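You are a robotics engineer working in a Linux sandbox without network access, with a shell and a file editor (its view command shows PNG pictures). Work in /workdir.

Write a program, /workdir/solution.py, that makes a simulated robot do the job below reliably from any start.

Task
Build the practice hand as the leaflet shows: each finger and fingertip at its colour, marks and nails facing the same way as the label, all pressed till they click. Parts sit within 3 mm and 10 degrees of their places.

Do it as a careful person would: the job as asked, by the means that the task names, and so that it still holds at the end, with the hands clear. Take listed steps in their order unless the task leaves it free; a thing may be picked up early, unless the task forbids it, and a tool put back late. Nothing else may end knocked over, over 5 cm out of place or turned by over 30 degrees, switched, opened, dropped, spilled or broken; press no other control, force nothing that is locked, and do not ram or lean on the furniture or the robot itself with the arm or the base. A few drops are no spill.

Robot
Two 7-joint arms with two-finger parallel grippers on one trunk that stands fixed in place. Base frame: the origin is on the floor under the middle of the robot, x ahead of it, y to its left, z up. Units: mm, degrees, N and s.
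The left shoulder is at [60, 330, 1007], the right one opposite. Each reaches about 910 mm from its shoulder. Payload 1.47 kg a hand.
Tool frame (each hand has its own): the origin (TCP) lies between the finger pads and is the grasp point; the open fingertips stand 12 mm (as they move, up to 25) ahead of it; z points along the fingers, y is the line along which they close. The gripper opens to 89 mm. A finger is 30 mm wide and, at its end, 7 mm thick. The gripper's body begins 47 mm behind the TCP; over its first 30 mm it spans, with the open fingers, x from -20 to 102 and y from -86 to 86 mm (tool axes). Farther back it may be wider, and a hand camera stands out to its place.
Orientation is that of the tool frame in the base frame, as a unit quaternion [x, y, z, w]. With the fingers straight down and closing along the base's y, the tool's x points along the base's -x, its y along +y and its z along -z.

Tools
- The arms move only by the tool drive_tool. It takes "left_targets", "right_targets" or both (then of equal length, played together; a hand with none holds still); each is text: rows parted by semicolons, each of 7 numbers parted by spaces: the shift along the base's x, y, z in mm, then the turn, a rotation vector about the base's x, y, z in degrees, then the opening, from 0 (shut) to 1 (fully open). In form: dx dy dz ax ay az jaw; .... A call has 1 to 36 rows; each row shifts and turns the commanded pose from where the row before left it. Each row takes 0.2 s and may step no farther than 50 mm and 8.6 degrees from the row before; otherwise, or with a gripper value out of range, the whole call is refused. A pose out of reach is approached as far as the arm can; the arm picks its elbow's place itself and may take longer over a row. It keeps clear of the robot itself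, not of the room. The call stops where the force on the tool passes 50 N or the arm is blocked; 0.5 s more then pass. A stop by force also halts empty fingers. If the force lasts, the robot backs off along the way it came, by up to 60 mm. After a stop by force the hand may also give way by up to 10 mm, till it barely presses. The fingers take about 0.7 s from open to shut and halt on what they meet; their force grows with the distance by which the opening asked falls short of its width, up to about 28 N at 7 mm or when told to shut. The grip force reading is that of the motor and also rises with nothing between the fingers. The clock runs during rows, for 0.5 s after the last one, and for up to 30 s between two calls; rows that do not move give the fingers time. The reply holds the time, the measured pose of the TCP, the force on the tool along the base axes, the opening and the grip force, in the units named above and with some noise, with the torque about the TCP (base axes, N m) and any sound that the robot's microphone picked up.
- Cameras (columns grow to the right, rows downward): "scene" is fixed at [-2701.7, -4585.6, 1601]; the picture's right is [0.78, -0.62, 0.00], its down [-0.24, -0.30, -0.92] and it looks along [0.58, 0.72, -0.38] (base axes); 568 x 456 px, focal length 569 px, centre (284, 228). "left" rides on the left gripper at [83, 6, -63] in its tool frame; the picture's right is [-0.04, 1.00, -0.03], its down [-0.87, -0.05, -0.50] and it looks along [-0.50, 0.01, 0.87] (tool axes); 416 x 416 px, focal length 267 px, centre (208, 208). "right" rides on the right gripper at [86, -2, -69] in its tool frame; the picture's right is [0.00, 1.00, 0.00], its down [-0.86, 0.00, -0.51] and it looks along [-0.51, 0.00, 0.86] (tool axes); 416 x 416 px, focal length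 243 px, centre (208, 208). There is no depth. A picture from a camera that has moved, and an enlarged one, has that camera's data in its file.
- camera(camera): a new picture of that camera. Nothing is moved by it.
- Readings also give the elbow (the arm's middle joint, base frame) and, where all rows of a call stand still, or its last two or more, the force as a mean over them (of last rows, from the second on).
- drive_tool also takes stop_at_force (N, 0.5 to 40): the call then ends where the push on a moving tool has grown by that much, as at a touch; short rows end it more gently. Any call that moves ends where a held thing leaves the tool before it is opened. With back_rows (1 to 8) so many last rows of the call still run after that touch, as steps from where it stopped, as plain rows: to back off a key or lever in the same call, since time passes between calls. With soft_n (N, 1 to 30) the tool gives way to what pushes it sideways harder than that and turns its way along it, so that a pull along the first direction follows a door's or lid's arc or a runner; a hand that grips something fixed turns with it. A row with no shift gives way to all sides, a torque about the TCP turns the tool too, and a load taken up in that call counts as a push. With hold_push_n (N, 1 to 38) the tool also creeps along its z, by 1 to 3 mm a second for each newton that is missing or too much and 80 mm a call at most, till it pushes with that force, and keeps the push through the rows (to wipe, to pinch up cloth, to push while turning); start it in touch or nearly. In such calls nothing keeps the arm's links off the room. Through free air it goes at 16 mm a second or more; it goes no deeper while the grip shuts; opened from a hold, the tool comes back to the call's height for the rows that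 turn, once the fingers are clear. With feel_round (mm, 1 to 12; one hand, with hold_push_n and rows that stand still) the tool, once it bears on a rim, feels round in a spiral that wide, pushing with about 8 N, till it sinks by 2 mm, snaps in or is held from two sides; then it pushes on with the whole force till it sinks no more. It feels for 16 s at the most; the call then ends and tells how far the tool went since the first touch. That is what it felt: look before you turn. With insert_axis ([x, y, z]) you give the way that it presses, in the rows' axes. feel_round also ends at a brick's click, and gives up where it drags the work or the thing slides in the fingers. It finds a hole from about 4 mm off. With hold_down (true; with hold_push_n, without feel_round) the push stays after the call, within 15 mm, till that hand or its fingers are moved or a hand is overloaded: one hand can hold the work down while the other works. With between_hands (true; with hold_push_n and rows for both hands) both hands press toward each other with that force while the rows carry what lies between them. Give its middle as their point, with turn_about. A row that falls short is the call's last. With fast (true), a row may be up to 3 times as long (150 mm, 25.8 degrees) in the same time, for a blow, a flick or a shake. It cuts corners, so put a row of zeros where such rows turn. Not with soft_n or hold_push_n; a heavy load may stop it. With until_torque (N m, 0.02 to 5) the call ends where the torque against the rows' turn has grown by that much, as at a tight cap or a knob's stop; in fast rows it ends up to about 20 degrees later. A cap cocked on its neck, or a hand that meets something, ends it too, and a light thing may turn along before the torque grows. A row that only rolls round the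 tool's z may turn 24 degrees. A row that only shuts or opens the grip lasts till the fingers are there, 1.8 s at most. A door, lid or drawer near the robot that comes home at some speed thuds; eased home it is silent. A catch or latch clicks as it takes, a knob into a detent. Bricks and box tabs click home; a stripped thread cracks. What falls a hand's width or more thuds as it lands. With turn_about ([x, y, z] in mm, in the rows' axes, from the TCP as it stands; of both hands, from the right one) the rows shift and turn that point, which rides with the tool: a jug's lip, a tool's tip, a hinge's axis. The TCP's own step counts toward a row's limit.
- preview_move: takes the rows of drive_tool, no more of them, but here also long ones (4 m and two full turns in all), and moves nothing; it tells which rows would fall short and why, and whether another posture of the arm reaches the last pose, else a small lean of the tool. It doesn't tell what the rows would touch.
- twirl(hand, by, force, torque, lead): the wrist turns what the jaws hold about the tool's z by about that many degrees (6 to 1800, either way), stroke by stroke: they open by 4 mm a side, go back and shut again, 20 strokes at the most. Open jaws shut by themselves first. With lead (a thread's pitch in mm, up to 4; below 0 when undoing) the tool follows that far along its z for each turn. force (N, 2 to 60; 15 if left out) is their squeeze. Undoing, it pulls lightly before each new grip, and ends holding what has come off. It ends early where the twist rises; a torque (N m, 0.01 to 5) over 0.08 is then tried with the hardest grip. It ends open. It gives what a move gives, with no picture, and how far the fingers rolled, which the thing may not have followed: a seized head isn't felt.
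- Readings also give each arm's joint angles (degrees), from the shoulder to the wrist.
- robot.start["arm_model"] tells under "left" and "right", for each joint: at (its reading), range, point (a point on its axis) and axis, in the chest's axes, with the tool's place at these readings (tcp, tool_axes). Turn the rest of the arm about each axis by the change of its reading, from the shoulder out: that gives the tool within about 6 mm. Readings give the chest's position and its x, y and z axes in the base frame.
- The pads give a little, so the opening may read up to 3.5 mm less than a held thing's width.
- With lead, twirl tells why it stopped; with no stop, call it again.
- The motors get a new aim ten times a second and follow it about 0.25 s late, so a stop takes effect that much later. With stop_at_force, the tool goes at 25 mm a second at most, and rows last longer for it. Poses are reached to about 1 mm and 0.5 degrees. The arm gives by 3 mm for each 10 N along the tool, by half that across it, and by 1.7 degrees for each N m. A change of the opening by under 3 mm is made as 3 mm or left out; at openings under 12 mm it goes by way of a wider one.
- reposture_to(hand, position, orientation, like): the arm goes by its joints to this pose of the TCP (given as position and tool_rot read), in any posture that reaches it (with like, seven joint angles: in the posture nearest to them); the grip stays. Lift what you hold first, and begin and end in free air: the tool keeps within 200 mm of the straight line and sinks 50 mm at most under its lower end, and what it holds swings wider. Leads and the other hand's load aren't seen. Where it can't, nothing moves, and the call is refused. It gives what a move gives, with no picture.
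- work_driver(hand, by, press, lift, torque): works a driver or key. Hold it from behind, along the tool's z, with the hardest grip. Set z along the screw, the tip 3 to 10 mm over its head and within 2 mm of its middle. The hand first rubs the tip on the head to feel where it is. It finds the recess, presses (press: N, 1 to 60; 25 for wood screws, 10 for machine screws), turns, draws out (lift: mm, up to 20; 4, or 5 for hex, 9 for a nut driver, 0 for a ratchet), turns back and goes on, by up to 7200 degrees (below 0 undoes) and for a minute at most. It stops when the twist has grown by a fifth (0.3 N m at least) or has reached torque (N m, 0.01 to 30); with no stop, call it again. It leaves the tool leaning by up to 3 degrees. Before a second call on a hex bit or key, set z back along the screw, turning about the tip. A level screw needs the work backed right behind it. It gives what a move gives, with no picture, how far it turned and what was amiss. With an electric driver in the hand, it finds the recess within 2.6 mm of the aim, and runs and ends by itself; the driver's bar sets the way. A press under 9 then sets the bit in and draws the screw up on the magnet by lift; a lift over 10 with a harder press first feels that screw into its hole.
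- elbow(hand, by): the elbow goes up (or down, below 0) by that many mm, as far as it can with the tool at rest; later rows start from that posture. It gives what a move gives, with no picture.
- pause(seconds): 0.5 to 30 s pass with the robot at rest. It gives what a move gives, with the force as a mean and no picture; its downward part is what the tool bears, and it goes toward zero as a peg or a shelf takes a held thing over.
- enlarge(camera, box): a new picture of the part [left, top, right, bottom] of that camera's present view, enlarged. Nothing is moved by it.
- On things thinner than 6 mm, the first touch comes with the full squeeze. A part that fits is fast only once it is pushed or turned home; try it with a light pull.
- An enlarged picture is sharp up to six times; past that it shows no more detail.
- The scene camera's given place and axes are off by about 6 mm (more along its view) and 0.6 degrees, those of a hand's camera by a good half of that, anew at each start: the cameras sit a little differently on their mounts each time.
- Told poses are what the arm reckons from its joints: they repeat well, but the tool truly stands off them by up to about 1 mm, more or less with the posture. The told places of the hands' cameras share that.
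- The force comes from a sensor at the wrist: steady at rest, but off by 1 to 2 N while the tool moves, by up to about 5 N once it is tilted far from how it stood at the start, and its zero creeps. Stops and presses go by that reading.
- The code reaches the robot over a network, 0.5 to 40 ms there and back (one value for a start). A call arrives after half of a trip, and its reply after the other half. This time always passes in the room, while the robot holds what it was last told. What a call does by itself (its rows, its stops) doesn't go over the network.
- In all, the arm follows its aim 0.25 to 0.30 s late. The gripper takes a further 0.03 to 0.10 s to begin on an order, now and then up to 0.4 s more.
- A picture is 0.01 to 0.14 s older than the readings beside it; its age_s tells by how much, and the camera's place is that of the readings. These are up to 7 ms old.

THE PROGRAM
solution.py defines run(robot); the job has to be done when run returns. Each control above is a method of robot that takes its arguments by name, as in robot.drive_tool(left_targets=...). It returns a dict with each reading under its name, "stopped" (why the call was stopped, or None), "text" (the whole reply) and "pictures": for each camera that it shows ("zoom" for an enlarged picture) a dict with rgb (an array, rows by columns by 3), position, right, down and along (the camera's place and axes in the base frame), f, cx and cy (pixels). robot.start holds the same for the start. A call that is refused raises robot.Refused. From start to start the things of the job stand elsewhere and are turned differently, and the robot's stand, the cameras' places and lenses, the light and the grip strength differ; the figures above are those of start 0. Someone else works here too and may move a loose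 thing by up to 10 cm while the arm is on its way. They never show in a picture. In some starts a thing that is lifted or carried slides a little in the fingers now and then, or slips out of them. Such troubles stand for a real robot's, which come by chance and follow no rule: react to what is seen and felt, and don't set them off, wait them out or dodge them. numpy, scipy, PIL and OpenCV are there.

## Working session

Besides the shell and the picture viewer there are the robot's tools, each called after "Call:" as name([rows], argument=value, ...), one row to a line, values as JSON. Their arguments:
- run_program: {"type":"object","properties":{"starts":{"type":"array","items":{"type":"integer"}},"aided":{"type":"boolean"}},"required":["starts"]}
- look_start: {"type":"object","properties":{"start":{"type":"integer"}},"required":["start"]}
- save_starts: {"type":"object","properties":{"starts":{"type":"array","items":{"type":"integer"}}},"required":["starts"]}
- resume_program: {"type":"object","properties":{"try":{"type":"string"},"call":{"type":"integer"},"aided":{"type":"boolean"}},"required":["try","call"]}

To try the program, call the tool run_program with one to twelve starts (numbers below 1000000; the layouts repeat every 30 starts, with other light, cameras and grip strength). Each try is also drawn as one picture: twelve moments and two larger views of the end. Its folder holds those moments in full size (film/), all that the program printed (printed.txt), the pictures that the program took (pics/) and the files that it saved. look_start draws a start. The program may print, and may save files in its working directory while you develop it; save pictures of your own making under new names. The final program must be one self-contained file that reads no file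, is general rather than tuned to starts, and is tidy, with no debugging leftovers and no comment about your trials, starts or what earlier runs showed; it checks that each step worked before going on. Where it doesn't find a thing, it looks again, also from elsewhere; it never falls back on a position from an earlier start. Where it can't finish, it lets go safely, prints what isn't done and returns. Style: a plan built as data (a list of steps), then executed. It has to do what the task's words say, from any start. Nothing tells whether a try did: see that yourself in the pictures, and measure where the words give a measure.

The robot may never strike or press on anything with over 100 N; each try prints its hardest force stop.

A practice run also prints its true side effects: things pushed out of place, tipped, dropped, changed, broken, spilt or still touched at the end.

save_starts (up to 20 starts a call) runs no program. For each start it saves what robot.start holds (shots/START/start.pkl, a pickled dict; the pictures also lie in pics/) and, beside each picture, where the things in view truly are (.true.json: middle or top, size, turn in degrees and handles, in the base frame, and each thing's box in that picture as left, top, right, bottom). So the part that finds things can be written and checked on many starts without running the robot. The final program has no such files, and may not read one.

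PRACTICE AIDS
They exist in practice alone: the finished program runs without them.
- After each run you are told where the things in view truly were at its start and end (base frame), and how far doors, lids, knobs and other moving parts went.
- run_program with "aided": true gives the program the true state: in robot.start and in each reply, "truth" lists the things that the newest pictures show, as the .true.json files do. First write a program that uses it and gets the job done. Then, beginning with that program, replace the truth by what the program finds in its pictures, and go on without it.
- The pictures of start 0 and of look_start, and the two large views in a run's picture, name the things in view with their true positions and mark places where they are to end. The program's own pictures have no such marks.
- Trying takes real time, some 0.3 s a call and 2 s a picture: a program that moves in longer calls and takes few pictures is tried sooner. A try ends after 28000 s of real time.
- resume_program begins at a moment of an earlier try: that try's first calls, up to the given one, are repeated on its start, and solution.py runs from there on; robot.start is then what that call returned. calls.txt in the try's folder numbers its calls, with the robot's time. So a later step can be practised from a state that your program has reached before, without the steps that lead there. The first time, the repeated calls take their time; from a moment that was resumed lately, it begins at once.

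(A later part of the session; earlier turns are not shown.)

```bash
cd /workdir && cat src/l_look.py src/h_scene.py
```

```text
# ---------------------------------------------------------------- getting about and looking

ROUGH_TABLE = 760
PARKED = {side: pose((330, 420 * np.sign(SHOULDER[side][1]), 1120), TOOL_DOWN) for side in SIDES}
# Views over all that the arms reach: x and y looked at, distance, bearing and tilt of the look, yaw of the tool.
LOOKOUTS = {'left': [(660, 40, 440, -45, 18, 45), (620, 200, 440, -100, 12, -95),
                     (680, 330, 450, 60, 20, 0), (660, 400, 440, 0, 10, 70)],
            'right': [(660, -300, 350, 60, 18, 0), (680, -130, 350, -60, 18, 75),
                      (660, -20, 350, 45, 18, -60), (640, -220, 350, 0, 5, -30)]}


@dataclass
class Hold:
    """A part in a hand, how far it may have slid across its axis, and how often it has failed to go in."""
    side: str
    grip: Grip
    slack: float = 1
    misses: int = 0


def around(centre, radius):
    return centre + radius * unit(lattice(*[(-1, 0, 1)] * 3))


class Explorer:
    """Moves one arm at a time clear of everything, and keeps the scene up to date."""

    def __init__(self, robot):
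        self.arms = Arms(robot)
        self.scene = self.hold = self.busy = self.goal = None
        self.white = {}

    def survey(self):
        arms, views = self.arms, []
        for side in SIDES:
            arms.jaw[side] = FULL_OPENING
            arms.shift(side, (PARKED[side] - arms.tool(side))[2, 3] * UP, 40)
            arms.reposture(side, PARKED[side], posture(side, PARKED[side]).joints[0])
            arms.slide(side, PARKED[side], 40)
        for side in SIDES:
            own = []
            for x, y, *look in LOOKOUTS[side]:
                arms.slide(side, within_reach(side, arms.aimed(side, np.array([x, y, ROUGH_TABLE]), *look)), 40)
                own.append(arms.picture(side))
            arms.slide(side, PARKED[side], 40)
            self.white[side] = table_colour(own, ROUGH_TABLE)
            views += [classified(view, self.white[side], ROUGH_TABLE) for view in own]
        arms.correction, table = calibrate(views, ROUGH_TABLE)
        self.scene = Scene(table)
        self.scene.take_in(views)

    def load(self, side):
        """Points on what that hand holds, in the tool's frame."""
        if self.hold and self.hold.side == side:
            return place(invert(self.hold.grip.pose), self.scene.held.shape.corners[::7, 0])
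        return np.zeros((1, 3))

    def bulk(self, side, opening=None):
        """The openings between which the hand moves if it is to take on that one, and its load."""
        now = self.arms.opening(side)
        return sorted([now, now if opening is None else opening]), self.load(side)

    def travel(self, side, goal, opening=None, room=None):
        """Takes the tool over everything to that pose, once the other arm is out of the way. The pads move only up there."""
        arms, room = self.arms, room or Room(self.scene.relief())
        if self.busy == OTHER[side]:
            self.travel(self.busy, PARKED[self.busy], room=room)
        self.busy = side
        self.goal = goal = within_reach(side, goal)
        if np.any(np.greater(apart(arms.tool(side), goal), (90, 15))):
            self.unwind(room)
        start, (openings, load) = arms.tool(side), self.bulk(side, opening)
        way, stopped = [start], None
        if norm((goal - start)[:2, 3]) > 10 or apart(start, goal)[1] > 10 or np.ptp(openings) > 3:
            way = max((room.way(side, [start, *vias, goal], openings, load) for vias in ([], [drawn_in(side, start), drawn_in(side, goal)])),
                      key=lambda way: min(posture(side, way).ease().min(), -3))
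        over_start, over_goal = (shifted(end, (over - end)[2, 3] * UP) for end, over in ((start, way[0]), (goal, way[-1])))
        if over_start[2, 3] > start[2, 3] + 2:
            stopped = arms.slide(side, over_start, 20, still=0)
        if not stopped:
            if np.ptp(openings) > 3:
                arms.set_jaw(side, opening)
            across = [T for A, B in zip([way[0], *way], way) for T in glide(side, A, B, 30)]
            stopped = arms.drive(side, [*across, way[-1], *glide(side, over_goal, goal, 10)])
        self.check_hold()
        if stopped or max(apart(arms.tool(side), goal)) > 12:
            raise Setback(f'the {side} arm did not get there ({stopped})')

    def unwind(self, room):
        """Where the busy arm is wound up: takes it into its usual posture, by the first of some ways that is clear."""
        arms, side = self.arms, self.busy
        if not arms.wound_up(side):
            return
        if (lack := 30 - room.spare(side, arms.tool(side)[None], *self.bulk(side))[0]) > 5:
            arms.shift(side, lack * UP, 15)
        share, joints = np.linspace(0, 1, 25)[1:, None], arms.joints(side)
        ends = posture(side, within_reach(side, shifted(drawn_in(side, arms.tool(side)), lattice([0], [0], (0, 80, 160, 260))))).joints
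        ways = [joints + share * (end - joints) + np.sin(np.pi * share) * bow * np.eye(7)[1] for bow in (0, -15, 15, -30, 30) for end in ends]
        way = max(ways, key=lambda way: np.minimum(room.spare(side, tool_poses(side, way), *self.bulk(side)), 20).sum())
        legs = np.array([leg[-1] for leg in np.array_split(way, abs(way[-1] - joints).max() // 50 + 1)])
        all(arms.reposture(side, T, leg) for T, leg in zip(tool_poses(side, legs), legs))

    def check_hold(self):
        if self.hold and self.arms.opening(self.hold.side) < self.hold.grip.width - 6:
            raise Setback(f'the {self.scene.held.name} is no longer in the grip')

    def look(self, side, points):
        view = classified(self.arms.picture(side, points), self.white[side], self.scene.table)
        if self.hold:
            view.load = [replace(self.scene.held, pose=view.tool @ invert(self.hold.grip.pose))]
        return view

    def look_around(self, centre, radius, count, tilt=27):
        """Views of a place from several sides."""
        side = min(SIDES, key=lambda side: norm(centre - SHOULDER[side]) - 60 * (side == self.busy))
        if self.hold:
            side = self.hold.side
        azimuth, yaw, distance = lattice(range(0, 360, 20), range(0, 360, 20), (280, 360, 440)).T
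        tools, room = self.arms.aimed(side, centre, distance[:, None], azimuth, tilt, yaw), Room(self.scene.relief())
        eyes = point(tools, self.arms.mount[side][:3, 3])
        sights = eyes[:, None] + (centre - eyes)[:, None] * np.linspace(0, 0.6, 25)[:, None]
        clear = np.min([posture(side, tools).ease(), room.headroom(tools, FULL_OPENING, FULL_OPENING, 11) - 25,
                        room.arm_headroom(side, tools), room.clearance(tools, self.load(side), 14) - 20, room.above(sights, 14)], 0)
        cost, views = 10 * np.maximum(-clear, 0) + norm(lean_and_yaw(tools)[0]) + distance / 3 + RANDOM.uniform(0, 8, len(tools)), []
        for _ in range(count):
            k = np.argmin(cost + abs(twist(side, tools) - twist(side, self.arms.tool(side))) / 5)
            self.travel(side, tools[k], None if self.hold else FULL_OPENING, room)
            views.append(self.look(side, around(centre, radius)))
            cost += 2 * np.maximum(100 - abs((azimuth - azimuth[k] + 180) % 360 - 180), 0)
        return views

    def review(self, centre):
        """Looks afresh at all that lies around a point."""
        scene, views = self.scene, self.look_around(centre, 170, 4)
        for thing in scene.known():
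            if (thing.flat or not thing.fitted) and norm((thing.middle - centre)[:2]) < (170 if thing.flat else 90):
                scene.locate(scene.whole(thing), views)
        for view in views:
            scene.carve(view)

    def hunt(self, thing, centre):
        """Looks for a thing around a point, once more after a look at its neighbours, and then all over the table."""
        scene, centre = self.scene, np.append(centre[:2], self.scene.table)
        spots = zone_grid(170, scene.table).reshape(-1, 3)
        for count, spot in enumerate([centre, centre, *sorted(spots[scene.at_hand(spots)], key=lambda spot: norm(spot - centre))]):
            with suppress(Setback):
                if count == 1:
                    self.review(centre)
                if scene.locate(thing, self.look_around(spot, 110 + thing.shape.radius, 3)):
                    return
        raise Lost(f'the {thing.name} is nowhere to be seen')

    def find_parts(self):
        scene = self.scene
        rack = scene.things['rack']
        for thing in rack, scene.things['stand'], scene.things['palm']:
            if thing.pose is None:
                self.hunt(thing, np.append(ZONE.mean(0), scene.table))
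        views = [view for x in (-105, 105) for view in self.look_around(point(rack.pose, (x, 0, 0)), 155, 3)]
        parts = [thing for thing in scene.things.values() if thing.round]
        for part in parts + parts:
            scene.find(part, views)
        scene.confirm(rack, views)
        for part in parts:
            if part.pose is None:
                with suppress(Lost):
                    self.hunt(part, rack.middle)


# ---------------------------------------------------------------- what is where

FOUND, CONFIRMED = 0.4, 0.3
CLUTTER_STEP, CLUTTER_TOP = 5, 280


def cells(points):
    """Row and column of each point in the zone's maps of square millimetres."""
    at = np.clip(points[..., :2] - ZONE[0] + 0.5, 0, ZONE[1] - ZONE[0] - 1).astype(int)
    return at[..., 0], at[..., 1]


def disc(radius):
    return (norm(lattice(*[range(-int(radius), int(radius) + 1)] * 2)) <= radius).reshape(-1, 2 * int(radius) + 1).astype(np.uint8)


def heights_of(triangles, floor):
    """A map of the zone with the height of whatever is uppermost."""
    heights, tops = np.full((ZONE[1] - ZONE[0]).astype(int), floor, np.float32), triangles[..., 2].max(1)
    corners = np.rint(16 * (triangles[..., :2] - ZONE[0])[..., ::-1]).astype(np.int32, order='C')
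    for k in np.argsort(tops):
        cv2.fillConvexPoly(heights, corners[k], max(float(tops[k]), floor), shift=4)
    return heights


class Scene:
    """The table, the known things on it, and the height of all else that stands there."""

    def __init__(self, table):
        self.table, self.things = table, kit()
        self.grid = zone_grid(CLUTTER_STEP, 0)
        self.clutter = np.full(self.grid.shape[:2], CLUTTER_TOP, np.float32)
        self.bare = np.zeros(self.grid.shape[:2])
        self.inland = self.held = None

    def known(self, but=()):
        return [thing for thing in self.things.values() if thing.pose is not None and thing not in (*but, self.held)]

    def whole(self, thing):
        """This thing and all that it is fitted to, as one."""
        if not thing.fitted:
            return thing
        stand = self.things['stand']
        return replace(stand, shape=Shape([(material, place(invert(stand.pose) @ part.pose, triangles))
                                           for part in self.members(stand) for material, triangles in part.shape.patches]))

    def members(self, thing):
        return [other for other in self.things.values() if other.fitted] if thing.kind == 'stand' else [thing]

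    def put(self, thing, T):
        self.things[thing.name].pose = T
        for part in self.members(thing)[1:]:
            part.pose = part.home

    def ground(self, points):
        """The height of the table, a board or the stand's foot under these points."""
        height = np.full(points.shape[:-1], self.table)
        for thing in self.known():
            if thing.kind == 'board':
                local = (points - thing.pose[:3, 3]) @ thing.pose[:3, :2]
                height[np.all(abs(local) < thing.shape.high[:2], -1)] = self.table + BOARD_THICKNESS
            elif thing.kind == 'stand':
                height[norm((points - thing.pose[:3, 3])[..., :2]) < FOOT_RADIUS - 2] = self.table + FOOT_HEIGHT
        return height

    def at_hand(self, points, near=None):
        """Whether these points lie over the open part of the table that the arms reach, and near that point if one is given."""
        built_up = cv2.morphologyEx(self.clutter, cv2.MORPH_OPEN, disc(7))[tuple(k // CLUTTER_STEP for k in cells(points))] > 200
        return ~built_up & (self.inland[cells(points)] > -25) & (reach_to(points) < 840) & (near is None or norm(points - near) < 170)

    def gap(self, thing, poses):
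        points = place(poses, thing.hull)
        return (points[..., 2] - (self.table if thing.flat else self.ground(points))).min(-1)

    def depths(self, view, things):
        layers = [render(view, thing.shape, thing.pose)[1] + 5 * (thing.kind == 'board')
                  for thing in things if view.glimpses(thing.middle, thing.shape.radius)]
        return np.min(layers + [np.full(view.size[::-1], NOTHING)], 0)

    def cover(self, view, but):
        """For each pixel, how deep the nearest of the gripper's fingers and the other things lies."""
        hand = render(view, boxes_shape(finger_boxes(view.opening)), view.tool)[1]
        others = self.known(but) + ([] if self.held in but else view.load)
        return np.minimum(cv2.erode(hand, disc(view.f / 160)), self.depths(view, others))

    def covers(self, thing, views):
        return [self.cover(view, self.members(thing)) for view in views]

    def settle(self, thing, T, views, covers, leeway=None, frame=np.eye(3), trust=0, rivals=()):
        """The best pose near T, and its score. The more T is trusted, the better a farther or turned pose has to be."""
        leeway = leeway or ((12, 12, 1, 0.1, 0.1, 10) if thing.flat else (8, 8, 2, 15, 15, 20))
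        wide = 3 + thing.shape.radius / 18
        narrow = (wide / 3, 1.2, 0.7)
        fits = [fit(thing.shape, T, views, covers, leeway, frame, reaches) for reaches in (narrow, (wide, wide, wide / 2, *narrow))]
        if thing.round or not trust:
            turned = fits[1][0] @ spun(range(30, 360, 30) if thing.round else [180])
            rivals = sorted([*turned, *rivals], key=lambda T: -agreement(thing, T, views, covers))
            fits += [fit(thing.shape, rival, views, covers, leeway, frame, (wide / 2, *narrow))
                     for rival in rivals[:1 if len(views) > 1 else 6]]
        scores = np.array([(agreement(thing, T, views, covers) + support) / 2 for T, support in fits])
        best = np.argmax(scores - trust * np.minimum(np.arange(len(fits)), 2))
        return fits[best][0], scores[best]

    def search(self, thing, views, near=None):
        """The likeliest pose of a resting thing in these views, anywhere or near a point, and its score."""
        solids = [other for other in self.known(self.members(thing)) if not other.flat]
        covers = self.covers(thing, views)
        free = [cover * (self.depths(view, solids) >= NOTHING) for view, cover in zip(views, covers)]

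        def worth(poses):
            total, most = evidence(thing.shape, poses, views, free)
            astray = 0.3 * np.log1p((self.gap(thing, poses) / 15)**2) + ~self.at_hand(point(poses, thing.shape.middle))
            return total / (most + 1.5 * thing.shape.radius**2) - astray

        poses, found = guesses(thing, views, free, self, near), [(None, -1)]
        poses = climb(thing, poses, worth) if len(poses) else poses
        while len(poses) and len(found) < 5 and (len(found) == 1 or worth(poses[:1])[0] > 0.1):
            middles = point(poses, thing.shape.middle)
            showing = [k for k, view in enumerate(views) if view.glimpses(middles[0], thing.shape.radius)]
            found.append(self.settle(thing, poses[0], [views[k] for k in showing], [covers[k] for k in showing]))
            poses = poses[norm(place(poses, thing.hull) - place(poses[0], thing.hull)).mean(1) > 0.3 * thing.shape.radius]
        return max(found, key=lambda pair: pair[1])

    def accept(self, thing, T, score, least):
        if score > least:
            self.put(thing, T)
            outline = cv2.dilate(heights_of(place(T, thing.shape.corners), 0), disc(12))
            self.clutter[outline[::CLUTTER_STEP, ::CLUTTER_STEP] > 0] = 0
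        return score > least

    def find(self, thing, views, near=None):
        """Notes where these views show the thing, and tells whether they do."""
        return self.accept(thing, *self.search(thing, views, near), CONFIRMED if thing.flat else FOUND)

    def confirm(self, thing, views, least=CONFIRMED):
        """Refines the thing's pose, and tells whether it is still about where it was."""
        return self.accept(thing, *self.settle(thing, thing.pose, views, self.covers(thing, views), trust=0.015), least)

    def locate(self, thing, views):
        """Tells whether these views show the thing, where it was or elsewhere."""
        return thing.pose is not None and self.confirm(thing, views, FOUND) or self.find(thing, views)

    def refine(self, base, views):
        """Refines the pose of a base that has not moved: first as a part of the whole, and then by itself."""
        whole = self.whole(base)
        self.put(whole, fit(whole.shape, self.things[whole.name].pose, views, self.covers(whole, views), (3, 3, 1, 0.3, 0.3, 3),
                            reaches=(2.5, 1.5, 0.9, 0.6))[0])
        if not base.flat:
            base.pose = fit(base.shape, base.pose, views[:1], self.covers(base, views[:1]), (0.6, 0.6, 0.4, 0.5, 0.5, 1.5),
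                            reaches=(1.5, 0.9, 0.6), slip=1e-4)[0]

    def take_in(self, views):
        """Finds the table's edge, the big things and the clutter in the first, wide views."""
        for view in views:
            self.carve(view)
        self.find_table_edge()
        for name in 'rack', 'stand':
            self.find(self.things[name], views)
        if self.find(self.things['palm'], views):
            self.find(self.things['palm board'], views, self.things['palm'].middle)
        for view in views:
            self.carve(view)

    def note_clutter(self, centre):
        here = norm((self.grid - centre)[..., :2]) < 15
        self.clutter[here] = np.maximum(self.clutter[here], 30)

    def carve(self, view):
        """Clears the clutter map wherever the view looks through to the table or to a known thing."""
        pixels = lattice(*map(range, view.size)).reshape(*view.size, 2).swapaxes(0, 1)
        depth = (view.on_level(pixels, self.table) - view.eye) @ view.camera[:3, 2]
        hand = self.cover(view, self.known()) < NOTHING
        bare = cv2.blur(view.share[..., MATERIALS.index('table')], window(view, self.table, 7).shape) > 150
        plain = bare & ~hand
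        for thing in self.known():
            face, near = render(view, thing.shape, thing.pose)
            front = (face >= 0) & (near < depth)
            plain[front], bare[front], depth[front] = True, False, near[front]
        plain = cv2.morphologyEx(plain.astype(np.uint8), cv2.MORPH_CLOSE, window(view, self.table, 7))
        # Fine print is speckled too, but only in narrow patches.
        plain &= cv2.dilate(cv2.erode(plain, window(view, self.table, 32)), window(view, self.table, 70))
        depth = np.where((plain > 0) & ~hand, depth, 0).astype(np.float32)
        for height in range(0, CLUTTER_TOP, 8):
            points = self.grid + (self.table + height) * UP
            ahead = (points - view.eye) @ view.camera[:3, 2]
            clear = (ahead > 20) & (sample(depth, view.project(points)) > ahead - 8)
            self.clutter[clear] = np.minimum(self.clutter[clear], height)
        self.bare += sample(np.where(bare, 1, plain - 1.0).astype(np.float32) * ~hand, view.project(self.grid + self.table * UP))

    def find_table_edge(self):
        """Notes, for each place in the zone, how far it lies behind the table's front edge."""
        votes, best = np.sign(self.bare).ravel(), []
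        for direction in heading(np.arange(-40.0, 41)):
            along = self.grid.reshape(-1, 3) @ direction
            order = np.argsort(-along)
            behind = np.cumsum(np.where(votes > 0, 1, 0.4 * votes)[order])
            best.append((behind.max(), along[order][behind.argmax()], direction))
        _, edge, direction = max(best, key=lambda entry: entry[0])
        self.inland = (zone_grid(1, 0) @ direction - edge).astype(np.float32)
        self.clutter[self.grid @ direction < edge + 12] = 0

    def relief(self, but=()):
        """A map of the height of everything on the table, but for those things."""
        things = self.known(but)
        triangles = [place(thing.pose, thing.shape.corners) for thing in things]
        triangles += [place(thing.pose, PALM_POST.corners) for thing in things if thing.name == 'palm board']
        heights = heights_of(np.concatenate(triangles), self.table)
        clutter = cv2.morphologyEx(cv2.medianBlur(self.clutter, 3), cv2.MORPH_CLOSE, disc(2.5))
        clutter = cv2.resize(clutter, heights.shape[::-1], interpolation=cv2.INTER_NEAREST)
        return np.maximum(heights, self.table + clutter, dtype=np.float32)
```

```bash
cd /workdir && cat src/a_geom.py src/b_views.py src/i_room.py
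```

```text
"""Builds the practice hand: palm on the stand, then the fingers, then the fingertips.

Lengths are in mm, angles in degrees, forces in N. Poses are 4 x 4 matrices.
Every part has its own frame: z runs up along it, and its mark or nail faces -y.
"""
from contextlib import suppress
from copy import copy
from dataclasses import dataclass, replace
from functools import cache
from itertools import combinations, islice, product

import cv2
import numpy as np
from scipy import ndimage
from scipy.optimize import least_squares
from scipy.spatial.transform import Rotation

cv2.setNumThreads(1)
RANDOM = np.random.default_rng(0)


# ---------------------------------------------------------------- geometry

EX, EY, UP = np.eye(3)
TOOL_DOWN = np.diag([1.0, -1.0, -1.0])


def norm(v):
    return np.linalg.norm(v, axis=-1)


def unit(v):
    v = np.asarray(v, float)
    return v / (norm(v)[..., None] + 1e-12)


def heading(degrees):
    a = np.radians(degrees)
    return np.stack([np.cos(a), np.sin(a), np.zeros_like(a)], -1)


def bearing(v):
    return np.degrees(np.arctan2(v[..., 1], v[..., 0]))


def turn(rotvec):
    """The rotation matrix of a rotation vector given in degrees."""
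    return Rotation.from_rotvec(np.asarray(rotvec, float), degrees=True).as_matrix()


def rotvec(R):
    return Rotation.from_matrix(R).as_rotvec(degrees=True)


def axes(z, x):
    """The frame whose z is given and whose x lies as near to the given one as it can."""
    z = unit(z)
    x = unit(x - z * np.sum(z * x, -1, keepdims=True))
    z = np.broadcast_to(z, x.shape)
    return np.stack([x, np.cross(z, x), z], -1)


def pose(p=(0, 0, 0), R=np.eye(3)):
    p, R = np.asarray(p, float), np.asarray(R, float)
    T = np.zeros(np.broadcast_shapes(p.shape[:-1], R.shape[:-2]) + (4, 4))
    T[..., :3, :3], T[..., :3, 3], T[..., 3, 3] = R, p, 1
    return T


def spun(degrees, p=(0, 0, 0)):
    """Poses that are turned about z alone."""
    return pose(p, turn(np.asarray(degrees, float)[..., None] * UP))


def invert(T):
    R = np.swapaxes(T[..., :3, :3], -1, -2)
    return pose(-(R @ T[..., :3, 3:])[..., 0], R)


def place(T, points):
    """Points (n, 3) of a frame, carried by its pose or poses."""
    return np.asarray(points, float) @ np.swapaxes(T[..., :3, :3], -1, -2) + T[..., None, :3, 3]


def point(T, p):
    return place(T, [p])[..., 0, :]


def shifted(T, by):
    return pose(T[..., :3, 3] + by, T[..., :3, :3])


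def apart(A, B):
    """Distance and angle between two poses."""
    return norm(A[:3, 3] - B[:3, 3]), norm(rotvec(A[:3, :3].T @ B[:3, :3]))


def halfway(A, B):
    return pose((A + B)[:3, 3] / 2, A[:3, :3] @ turn(rotvec(A[:3, :3].T @ B[:3, :3]) / 2))


def lattice(*ranges):
    return np.stack(np.meshgrid(*ranges, indexing='ij'), -1).reshape(-1, len(ranges)).astype(float)


# ---------------------------------------------------------------- the arms

SIDES = ('left', 'right')
OTHER = {'left': 'right', 'right': 'left'}
SHOULDER = {'left': np.array([60.0, 330, 1007]), 'right': np.array([60.0, -330, 1007])}
MIRROR = {'left': np.array([-1, 1, -1, 1, -1, 1, -1]), 'right': np.ones(7)}
UPPER_ARM, UPPER_BEND = np.hypot(52.5, 293), np.arctan2(52.5, 293)
FOREARM, FORE_BEND = np.hypot(77.5, 342.5), np.arctan2(77.5, 342.5)
STRAIGHT_ELBOW = np.degrees(UPPER_BEND + FORE_BEND)
TOOL_LENGTH, WRIST_OFFSET = 247, 76
JOINT_AXES, JOINT_ZEROS = (UP, EY, UP, EY, -UP, EY, -UP), (0, 0, 0, 180, 0, 0, 0)
LINKS = (0, 0, 0), (0, 0, 0), (52.5, 0, 293), (77.5, 0, 0), (0, 0, -342.5), (WRIST_OFFSET, 0, 0), (0, 0, -TOOL_LENGTH)
FULL_OPENING = 89


def tool_poses(side, joints):
    T = pose(SHOULDER[side])
    for axis, link, angles in zip(JOINT_AXES, LINKS, (joints * MIRROR[side] - JOINT_ZEROS).T):
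        T = T @ pose(R=turn(angles[:, None] * axis)) @ pose(link)
    return T @ pose(R=TOOL_DOWN)


def wrist_tipping(joints):
    """Whether the wrist is nearly straight or bent back, so that it may flip as the tool turns."""
    return (joints[..., 5] < 20) | (abs(joints[..., 4]) > 100)


@dataclass
class Posture:
    """Elbow-up postures for a stack of tool poses."""
    joints: np.ndarray
    spare: np.ndarray
    twist: np.ndarray
    wrist: np.ndarray
    forearm: np.ndarray

    def ease(self):
        """How far each posture is from a stretched arm, a folded one or the last joint's end; below 0 is out."""
        return np.min([self.spare - 2, 2 * (160 - abs(self.twist)), 3 * (160 - self.joints[:, 3])], 0)


def posture(side, T):
    T = T.reshape(-1, 4, 4)
    x, z = T[:, :3, 0], T[:, :3, 2]
    flange = T[:, :3, 3] - TOOL_LENGTH * z - SHOULDER[side]
    fore = unit(flange * [1, 1, 0]) - 0.3 * UP
    for _ in range(6):
        outward = unit(fore - z * np.sum(fore * z, 1)[:, None])
        wrist = flange - WRIST_OFFSET * outward
        span = np.clip(norm(wrist), 120, UPPER_ARM + FOREARM - 0.01)
        lean = np.arctan2(norm(wrist[:, :2]), wrist[:, 2])
        upper = lean - UPPER_BEND - np.arccos((UPPER_ARM**2 + span**2 - FOREARM**2) / (2 * UPPER_ARM * span))
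        lower = lean + FORE_BEND + np.arccos((FOREARM**2 + span**2 - UPPER_ARM**2) / (2 * FOREARM * span))
        radial = unit(wrist * [1, 1, 0])
        fore = radial * np.sin(lower)[:, None] + UP * np.cos(lower)[:, None]

    def angle(a, b, about):
        return np.arctan2(np.sum(np.cross(a, b) * about, 1), np.sum(a * b, 1))

    joints = np.stack([np.arctan2(wrist[:, 1], wrist[:, 0]), upper, 0 * upper, lower - upper,
                       angle(np.cross(UP, radial), np.cross(outward, z), fore),
                       np.arccos(np.clip(np.sum(fore * z, 1), -1, 1)), angle(outward, x, z)], 1)
    return Posture(np.degrees(joints) * MIRROR[side], UPPER_ARM + FOREARM - norm(wrist), twist(side, T),
                   wrist + SHOULDER[side], fore)


def lean_and_yaw(T):
    """A tool's turn as a yaw about the vertical, followed by a lean from pointing straight down."""
    axis = np.cross(-UP, T[..., :3, 2])
    lean = unit(axis) * np.degrees(np.arctan2(norm(axis), -T[..., 2, 2]))[..., None]
    return lean, bearing((turn(-lean) @ T[..., :3, :3])[..., 0])


def twist(side, T):
    """The tool's yaw against the arm that reaches out to it."""
    return (lean_and_yaw(T)[1] - bearing(T[..., :3, 3] - SHOULDER[side]) + 180) % 360 - 180


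def glide(side, A, B, step):
    """Tool poses along the straight line from A to B, rolling the way that the last joint allows."""
    ends = np.array([A, B])
    lean, yaw = lean_and_yaw(ends)[0], twist(side, ends) + bearing(ends[:, :3, 3] - SHOULDER[side])
    ends = np.column_stack([ends[:, :3, 3], lean, yaw])
    change = ends[1] - ends[0]
    count = np.ceil(max(1, norm(change[:3]) / step, (norm(change[3:6]) + abs(change[6])) / 8.2))
    way = ends[0] + np.arange(1, count + 1)[:, None] / count * change
    return within_reach(side, pose(way[:, :3], turn(way[:, 3:6]) @ turn(way[:, 6:] * UP) @ TOOL_DOWN))


def reach_to(points):
    """How far out from the nearer shoulder these points lie."""
    return np.min([norm((points - shoulder)[..., :2]) for shoulder in SHOULDER.values()], 0)


def within_reach(side, T):
    """These tool poses, where the arm falls short of them leaned back toward the shoulder, and drawn in a little."""
    for _ in range(20):
        lack = np.maximum(2 - posture(side, T).spare, 0).reshape(*T.shape[:-2], 1)
        if lack.max() < 0.05:
            break
        inward = lack * unit(SHOULDER[side] - point(T, -TOOL_LENGTH * UP))
        lean = np.degrees(0.8 * np.cross(inward, T[..., :3, 2]) / TOOL_LENGTH)
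        T = pose(T[..., :3, 3] + inward * [0.2, 0.2, 0], turn(lean) @ T[..., :3, :3])
    return T


def drawn_in(side, T):
    """An easy pose near this one: higher, nearer the shoulder, and with the tool straight down."""
    out = (T[:3, 3] - SHOULDER[side]) * [1, 1, 0]
    yaw = bearing(out) + np.clip(twist(side, T), -140, 140)
    return pose(T[:3, 3] + unit(out) * (np.clip(norm(out), 450, 620) - norm(out)) + 40 * UP, turn(yaw * UP) @ TOOL_DOWN)


# ---------------------------------------------------------------- pictures

def sample(image, at, outside=0.0):
    """The image's values at any array of (column, row) places."""
    flat = np.clip(at.reshape(-1, 2), -9, 9999).astype(np.float32)
    grid = np.concatenate([flat, np.zeros((-len(flat) % 512 or 512, 2), np.float32)]).reshape(-1, 512, 2)
    values = cv2.remap(image, grid, None, cv2.INTER_LINEAR, borderValue=(outside,) * 4)
    return values.reshape((-1,) + image.shape[2:])[:len(flat)].reshape(at.shape[:-1] + image.shape[2:])


def blur(image, sigma):
    return cv2.GaussianBlur(image, (0, 0), sigma)


def camera_pose(picture):
    return pose(picture['position'], axes(np.array(picture['along']), np.array(picture['right'])))


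class View:
    """A picture from a hand's camera, how that hand stood, and the load that it held."""

    def __init__(self, picture, side=None, tool=None, opening=None, correction=np.eye(4)):
        self.side, self.tool, self.opening = side, tool, opening
        self.rgb = np.ascontiguousarray(picture['rgb'], np.uint8)
        self.size = np.array(self.rgb.shape[1::-1])
        self.f, self.centre = picture['f'], np.array([picture['cx'], picture['cy']]) - 0.5
        self.told = camera_pose(picture)
        self.camera = self.told @ correction
        self.share, self.load = None, []

    @property
    def eye(self):
        return self.camera[:3, 3]

    def pixels(self, local):
        return self.centre + self.f * local[..., :2] / np.maximum(local[..., 2:], 1)

    def project(self, points):
        return self.pixels((points - self.eye) @ self.camera[:3, :3])

    def shows(self, points, border=0):
        at = self.project(points)
        return np.all((at > border) & (at < self.size - 1 - border), -1)

    def glimpses(self, middles, radius):
        """Whether some of a ball about each of these points is in the picture."""
        depth = (middles - self.eye) @ self.camera[:3, 2:3]
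        return (depth[..., 0] > 20) & self.shows(middles, -0.7 * radius * self.f / np.maximum(depth, 20))

    def sightlines(self, at):
        """Directions through these pixels in the camera's axes, one unit deep."""
        return np.concatenate([(at - self.centre) / self.f, np.ones(at.shape[:-1] + (1,))], -1)

    def on_level(self, at, z):
        return meet_level(self.camera, self.sightlines(at), z)


def meet_level(camera, sightlines, z):
    rays = (camera[..., :3, :3] @ sightlines[..., None])[..., 0]
    return camera[..., :3, 3] + rays * ((z - camera[..., 2, 3]) / np.minimum(rays[..., 2], -1e-3))[..., None]


# ---------------------------------------------------------------- room for the arm

# The gripper's body, its neck, the block at its back and the camera, as boxes in the tool's frame.
BODY = np.array([((-20, -50, -78), (30, 50, -47)), ((-38, -48, -170), (40, 48, -79)), ((-60, -18, -122), (-38, 18, -80)),
                 ((30, -24, -100), (102, 28, -52)), ((102, -24, -96), (110, 28, -64))])


def hull_points(boxes, step):
    """Points on the boxes' faces, but for the faces that look along y, which always stand upright."""
    points = []
    for low, high in boxes:
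        grid = lattice(*(np.linspace(a, b, int(np.ceil((b - a) / step)) + 1) for a, b in zip(low, high)))
        points.append(grid[((grid == low) | (grid == high))[:, ::2].any(1)])
    return np.concatenate(points).astype(np.float32)


@cache
def gripper_points(width, opening):
    """Points on the gripper as it moves between two openings, in groups by the gap that they keep sideways."""
    shut, wide = finger_boxes(width), finger_boxes(opening)
    shut[:, 0, 1], shut[:, 1, 1] = np.minimum(shut, wide)[:, 0, 1], np.maximum(shut, wide)[:, 1, 1]
    return [(hull_points(BODY, 14), 7), (hull_points(shut[4:], 8), 4), (hull_points(shut[:4], 4), 1)]


class Room:
    """The free space above a map of heights."""

    def __init__(self, relief):
        self.relief, self.grown = relief, {}

    def above(self, points, gap):
        """How far each set of points lies above all that is within that gap of it."""
        if gap not in self.grown:
            self.grown[gap] = cv2.dilate(self.relief, disc(gap) if gap < 10 else np.ones((2 * gap, 2 * gap), np.uint8))
        return (points[..., 2] - self.grown[gap][cells(points)]).min(-1)

    def clearance(self, poses, points, gap):
        """The same for these points as they are carried by each of the poses."""
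        batches = np.array_split(poses.reshape(-1, 4, 4), poses.size // 1600 + 1)
        return np.concatenate([self.above(place(batch, points), gap) for batch in batches]).reshape(poses.shape[:-2])

    def headroom(self, tools, width, opening, more=0):
        """How far the gripper could sink from each of these poses."""
        return np.min([self.clearance(tools, points, gap + more) - gap // 4
                       for points, gap in gripper_points(round(width), round(opening))], 0)

    def arm_headroom(self, side, tools):
        arm = posture(side, tools)
        forearm = arm.wrist[:, None] - arm.forearm[:, None] * np.arange(0, 250, 60)[:, None]
        points = np.concatenate([place(tools, lattice([0], [0], (-200, -247, -290))), forearm], 1)
        return np.minimum(self.above(points, 26) - 55, self.above(points, 48) - 38)

    def widest(self, T, width, most=16):
        """The opening with which to go round something of that width at this pose."""
        least = min(self.headroom(T, width, width + 5), 1) - 0.3
        return next(min(width + more, FULL_OPENING) for more in (most, 8 + most / 2, 16, 12, 9, 7, 5)
                    if more == 5 or self.headroom(T, width, min(width + 2 * more - 5, 110)) >= least)

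    def spare(self, side, tools, openings, load):
        """How far a travelling arm and its load could sink from each of these poses."""
        return np.min([self.headroom(tools, *openings, 11), self.clearance(tools, load, 14), self.arm_headroom(side, tools) + 10], 0)

    def way(self, side, stops, openings, load):
        """Tool poses through these stops, raised so that the gripper and its load pass over everything."""
        path = np.concatenate([stops[:1]] + [glide(side, A, B, 24) for A, B in zip(stops, stops[1:])])
        for _ in range(2):
            z = path[:, 2, 3] + np.maximum(14 - self.spare(side, path, openings, load), 0)
            for _ in range(len(z)**2):
                z[1:-1] = np.maximum(z[1:-1], (z[:-2] + z[2:]) / 2)
            path[:, 2, 3] = z
            path = within_reach(side, path)
        return path
```

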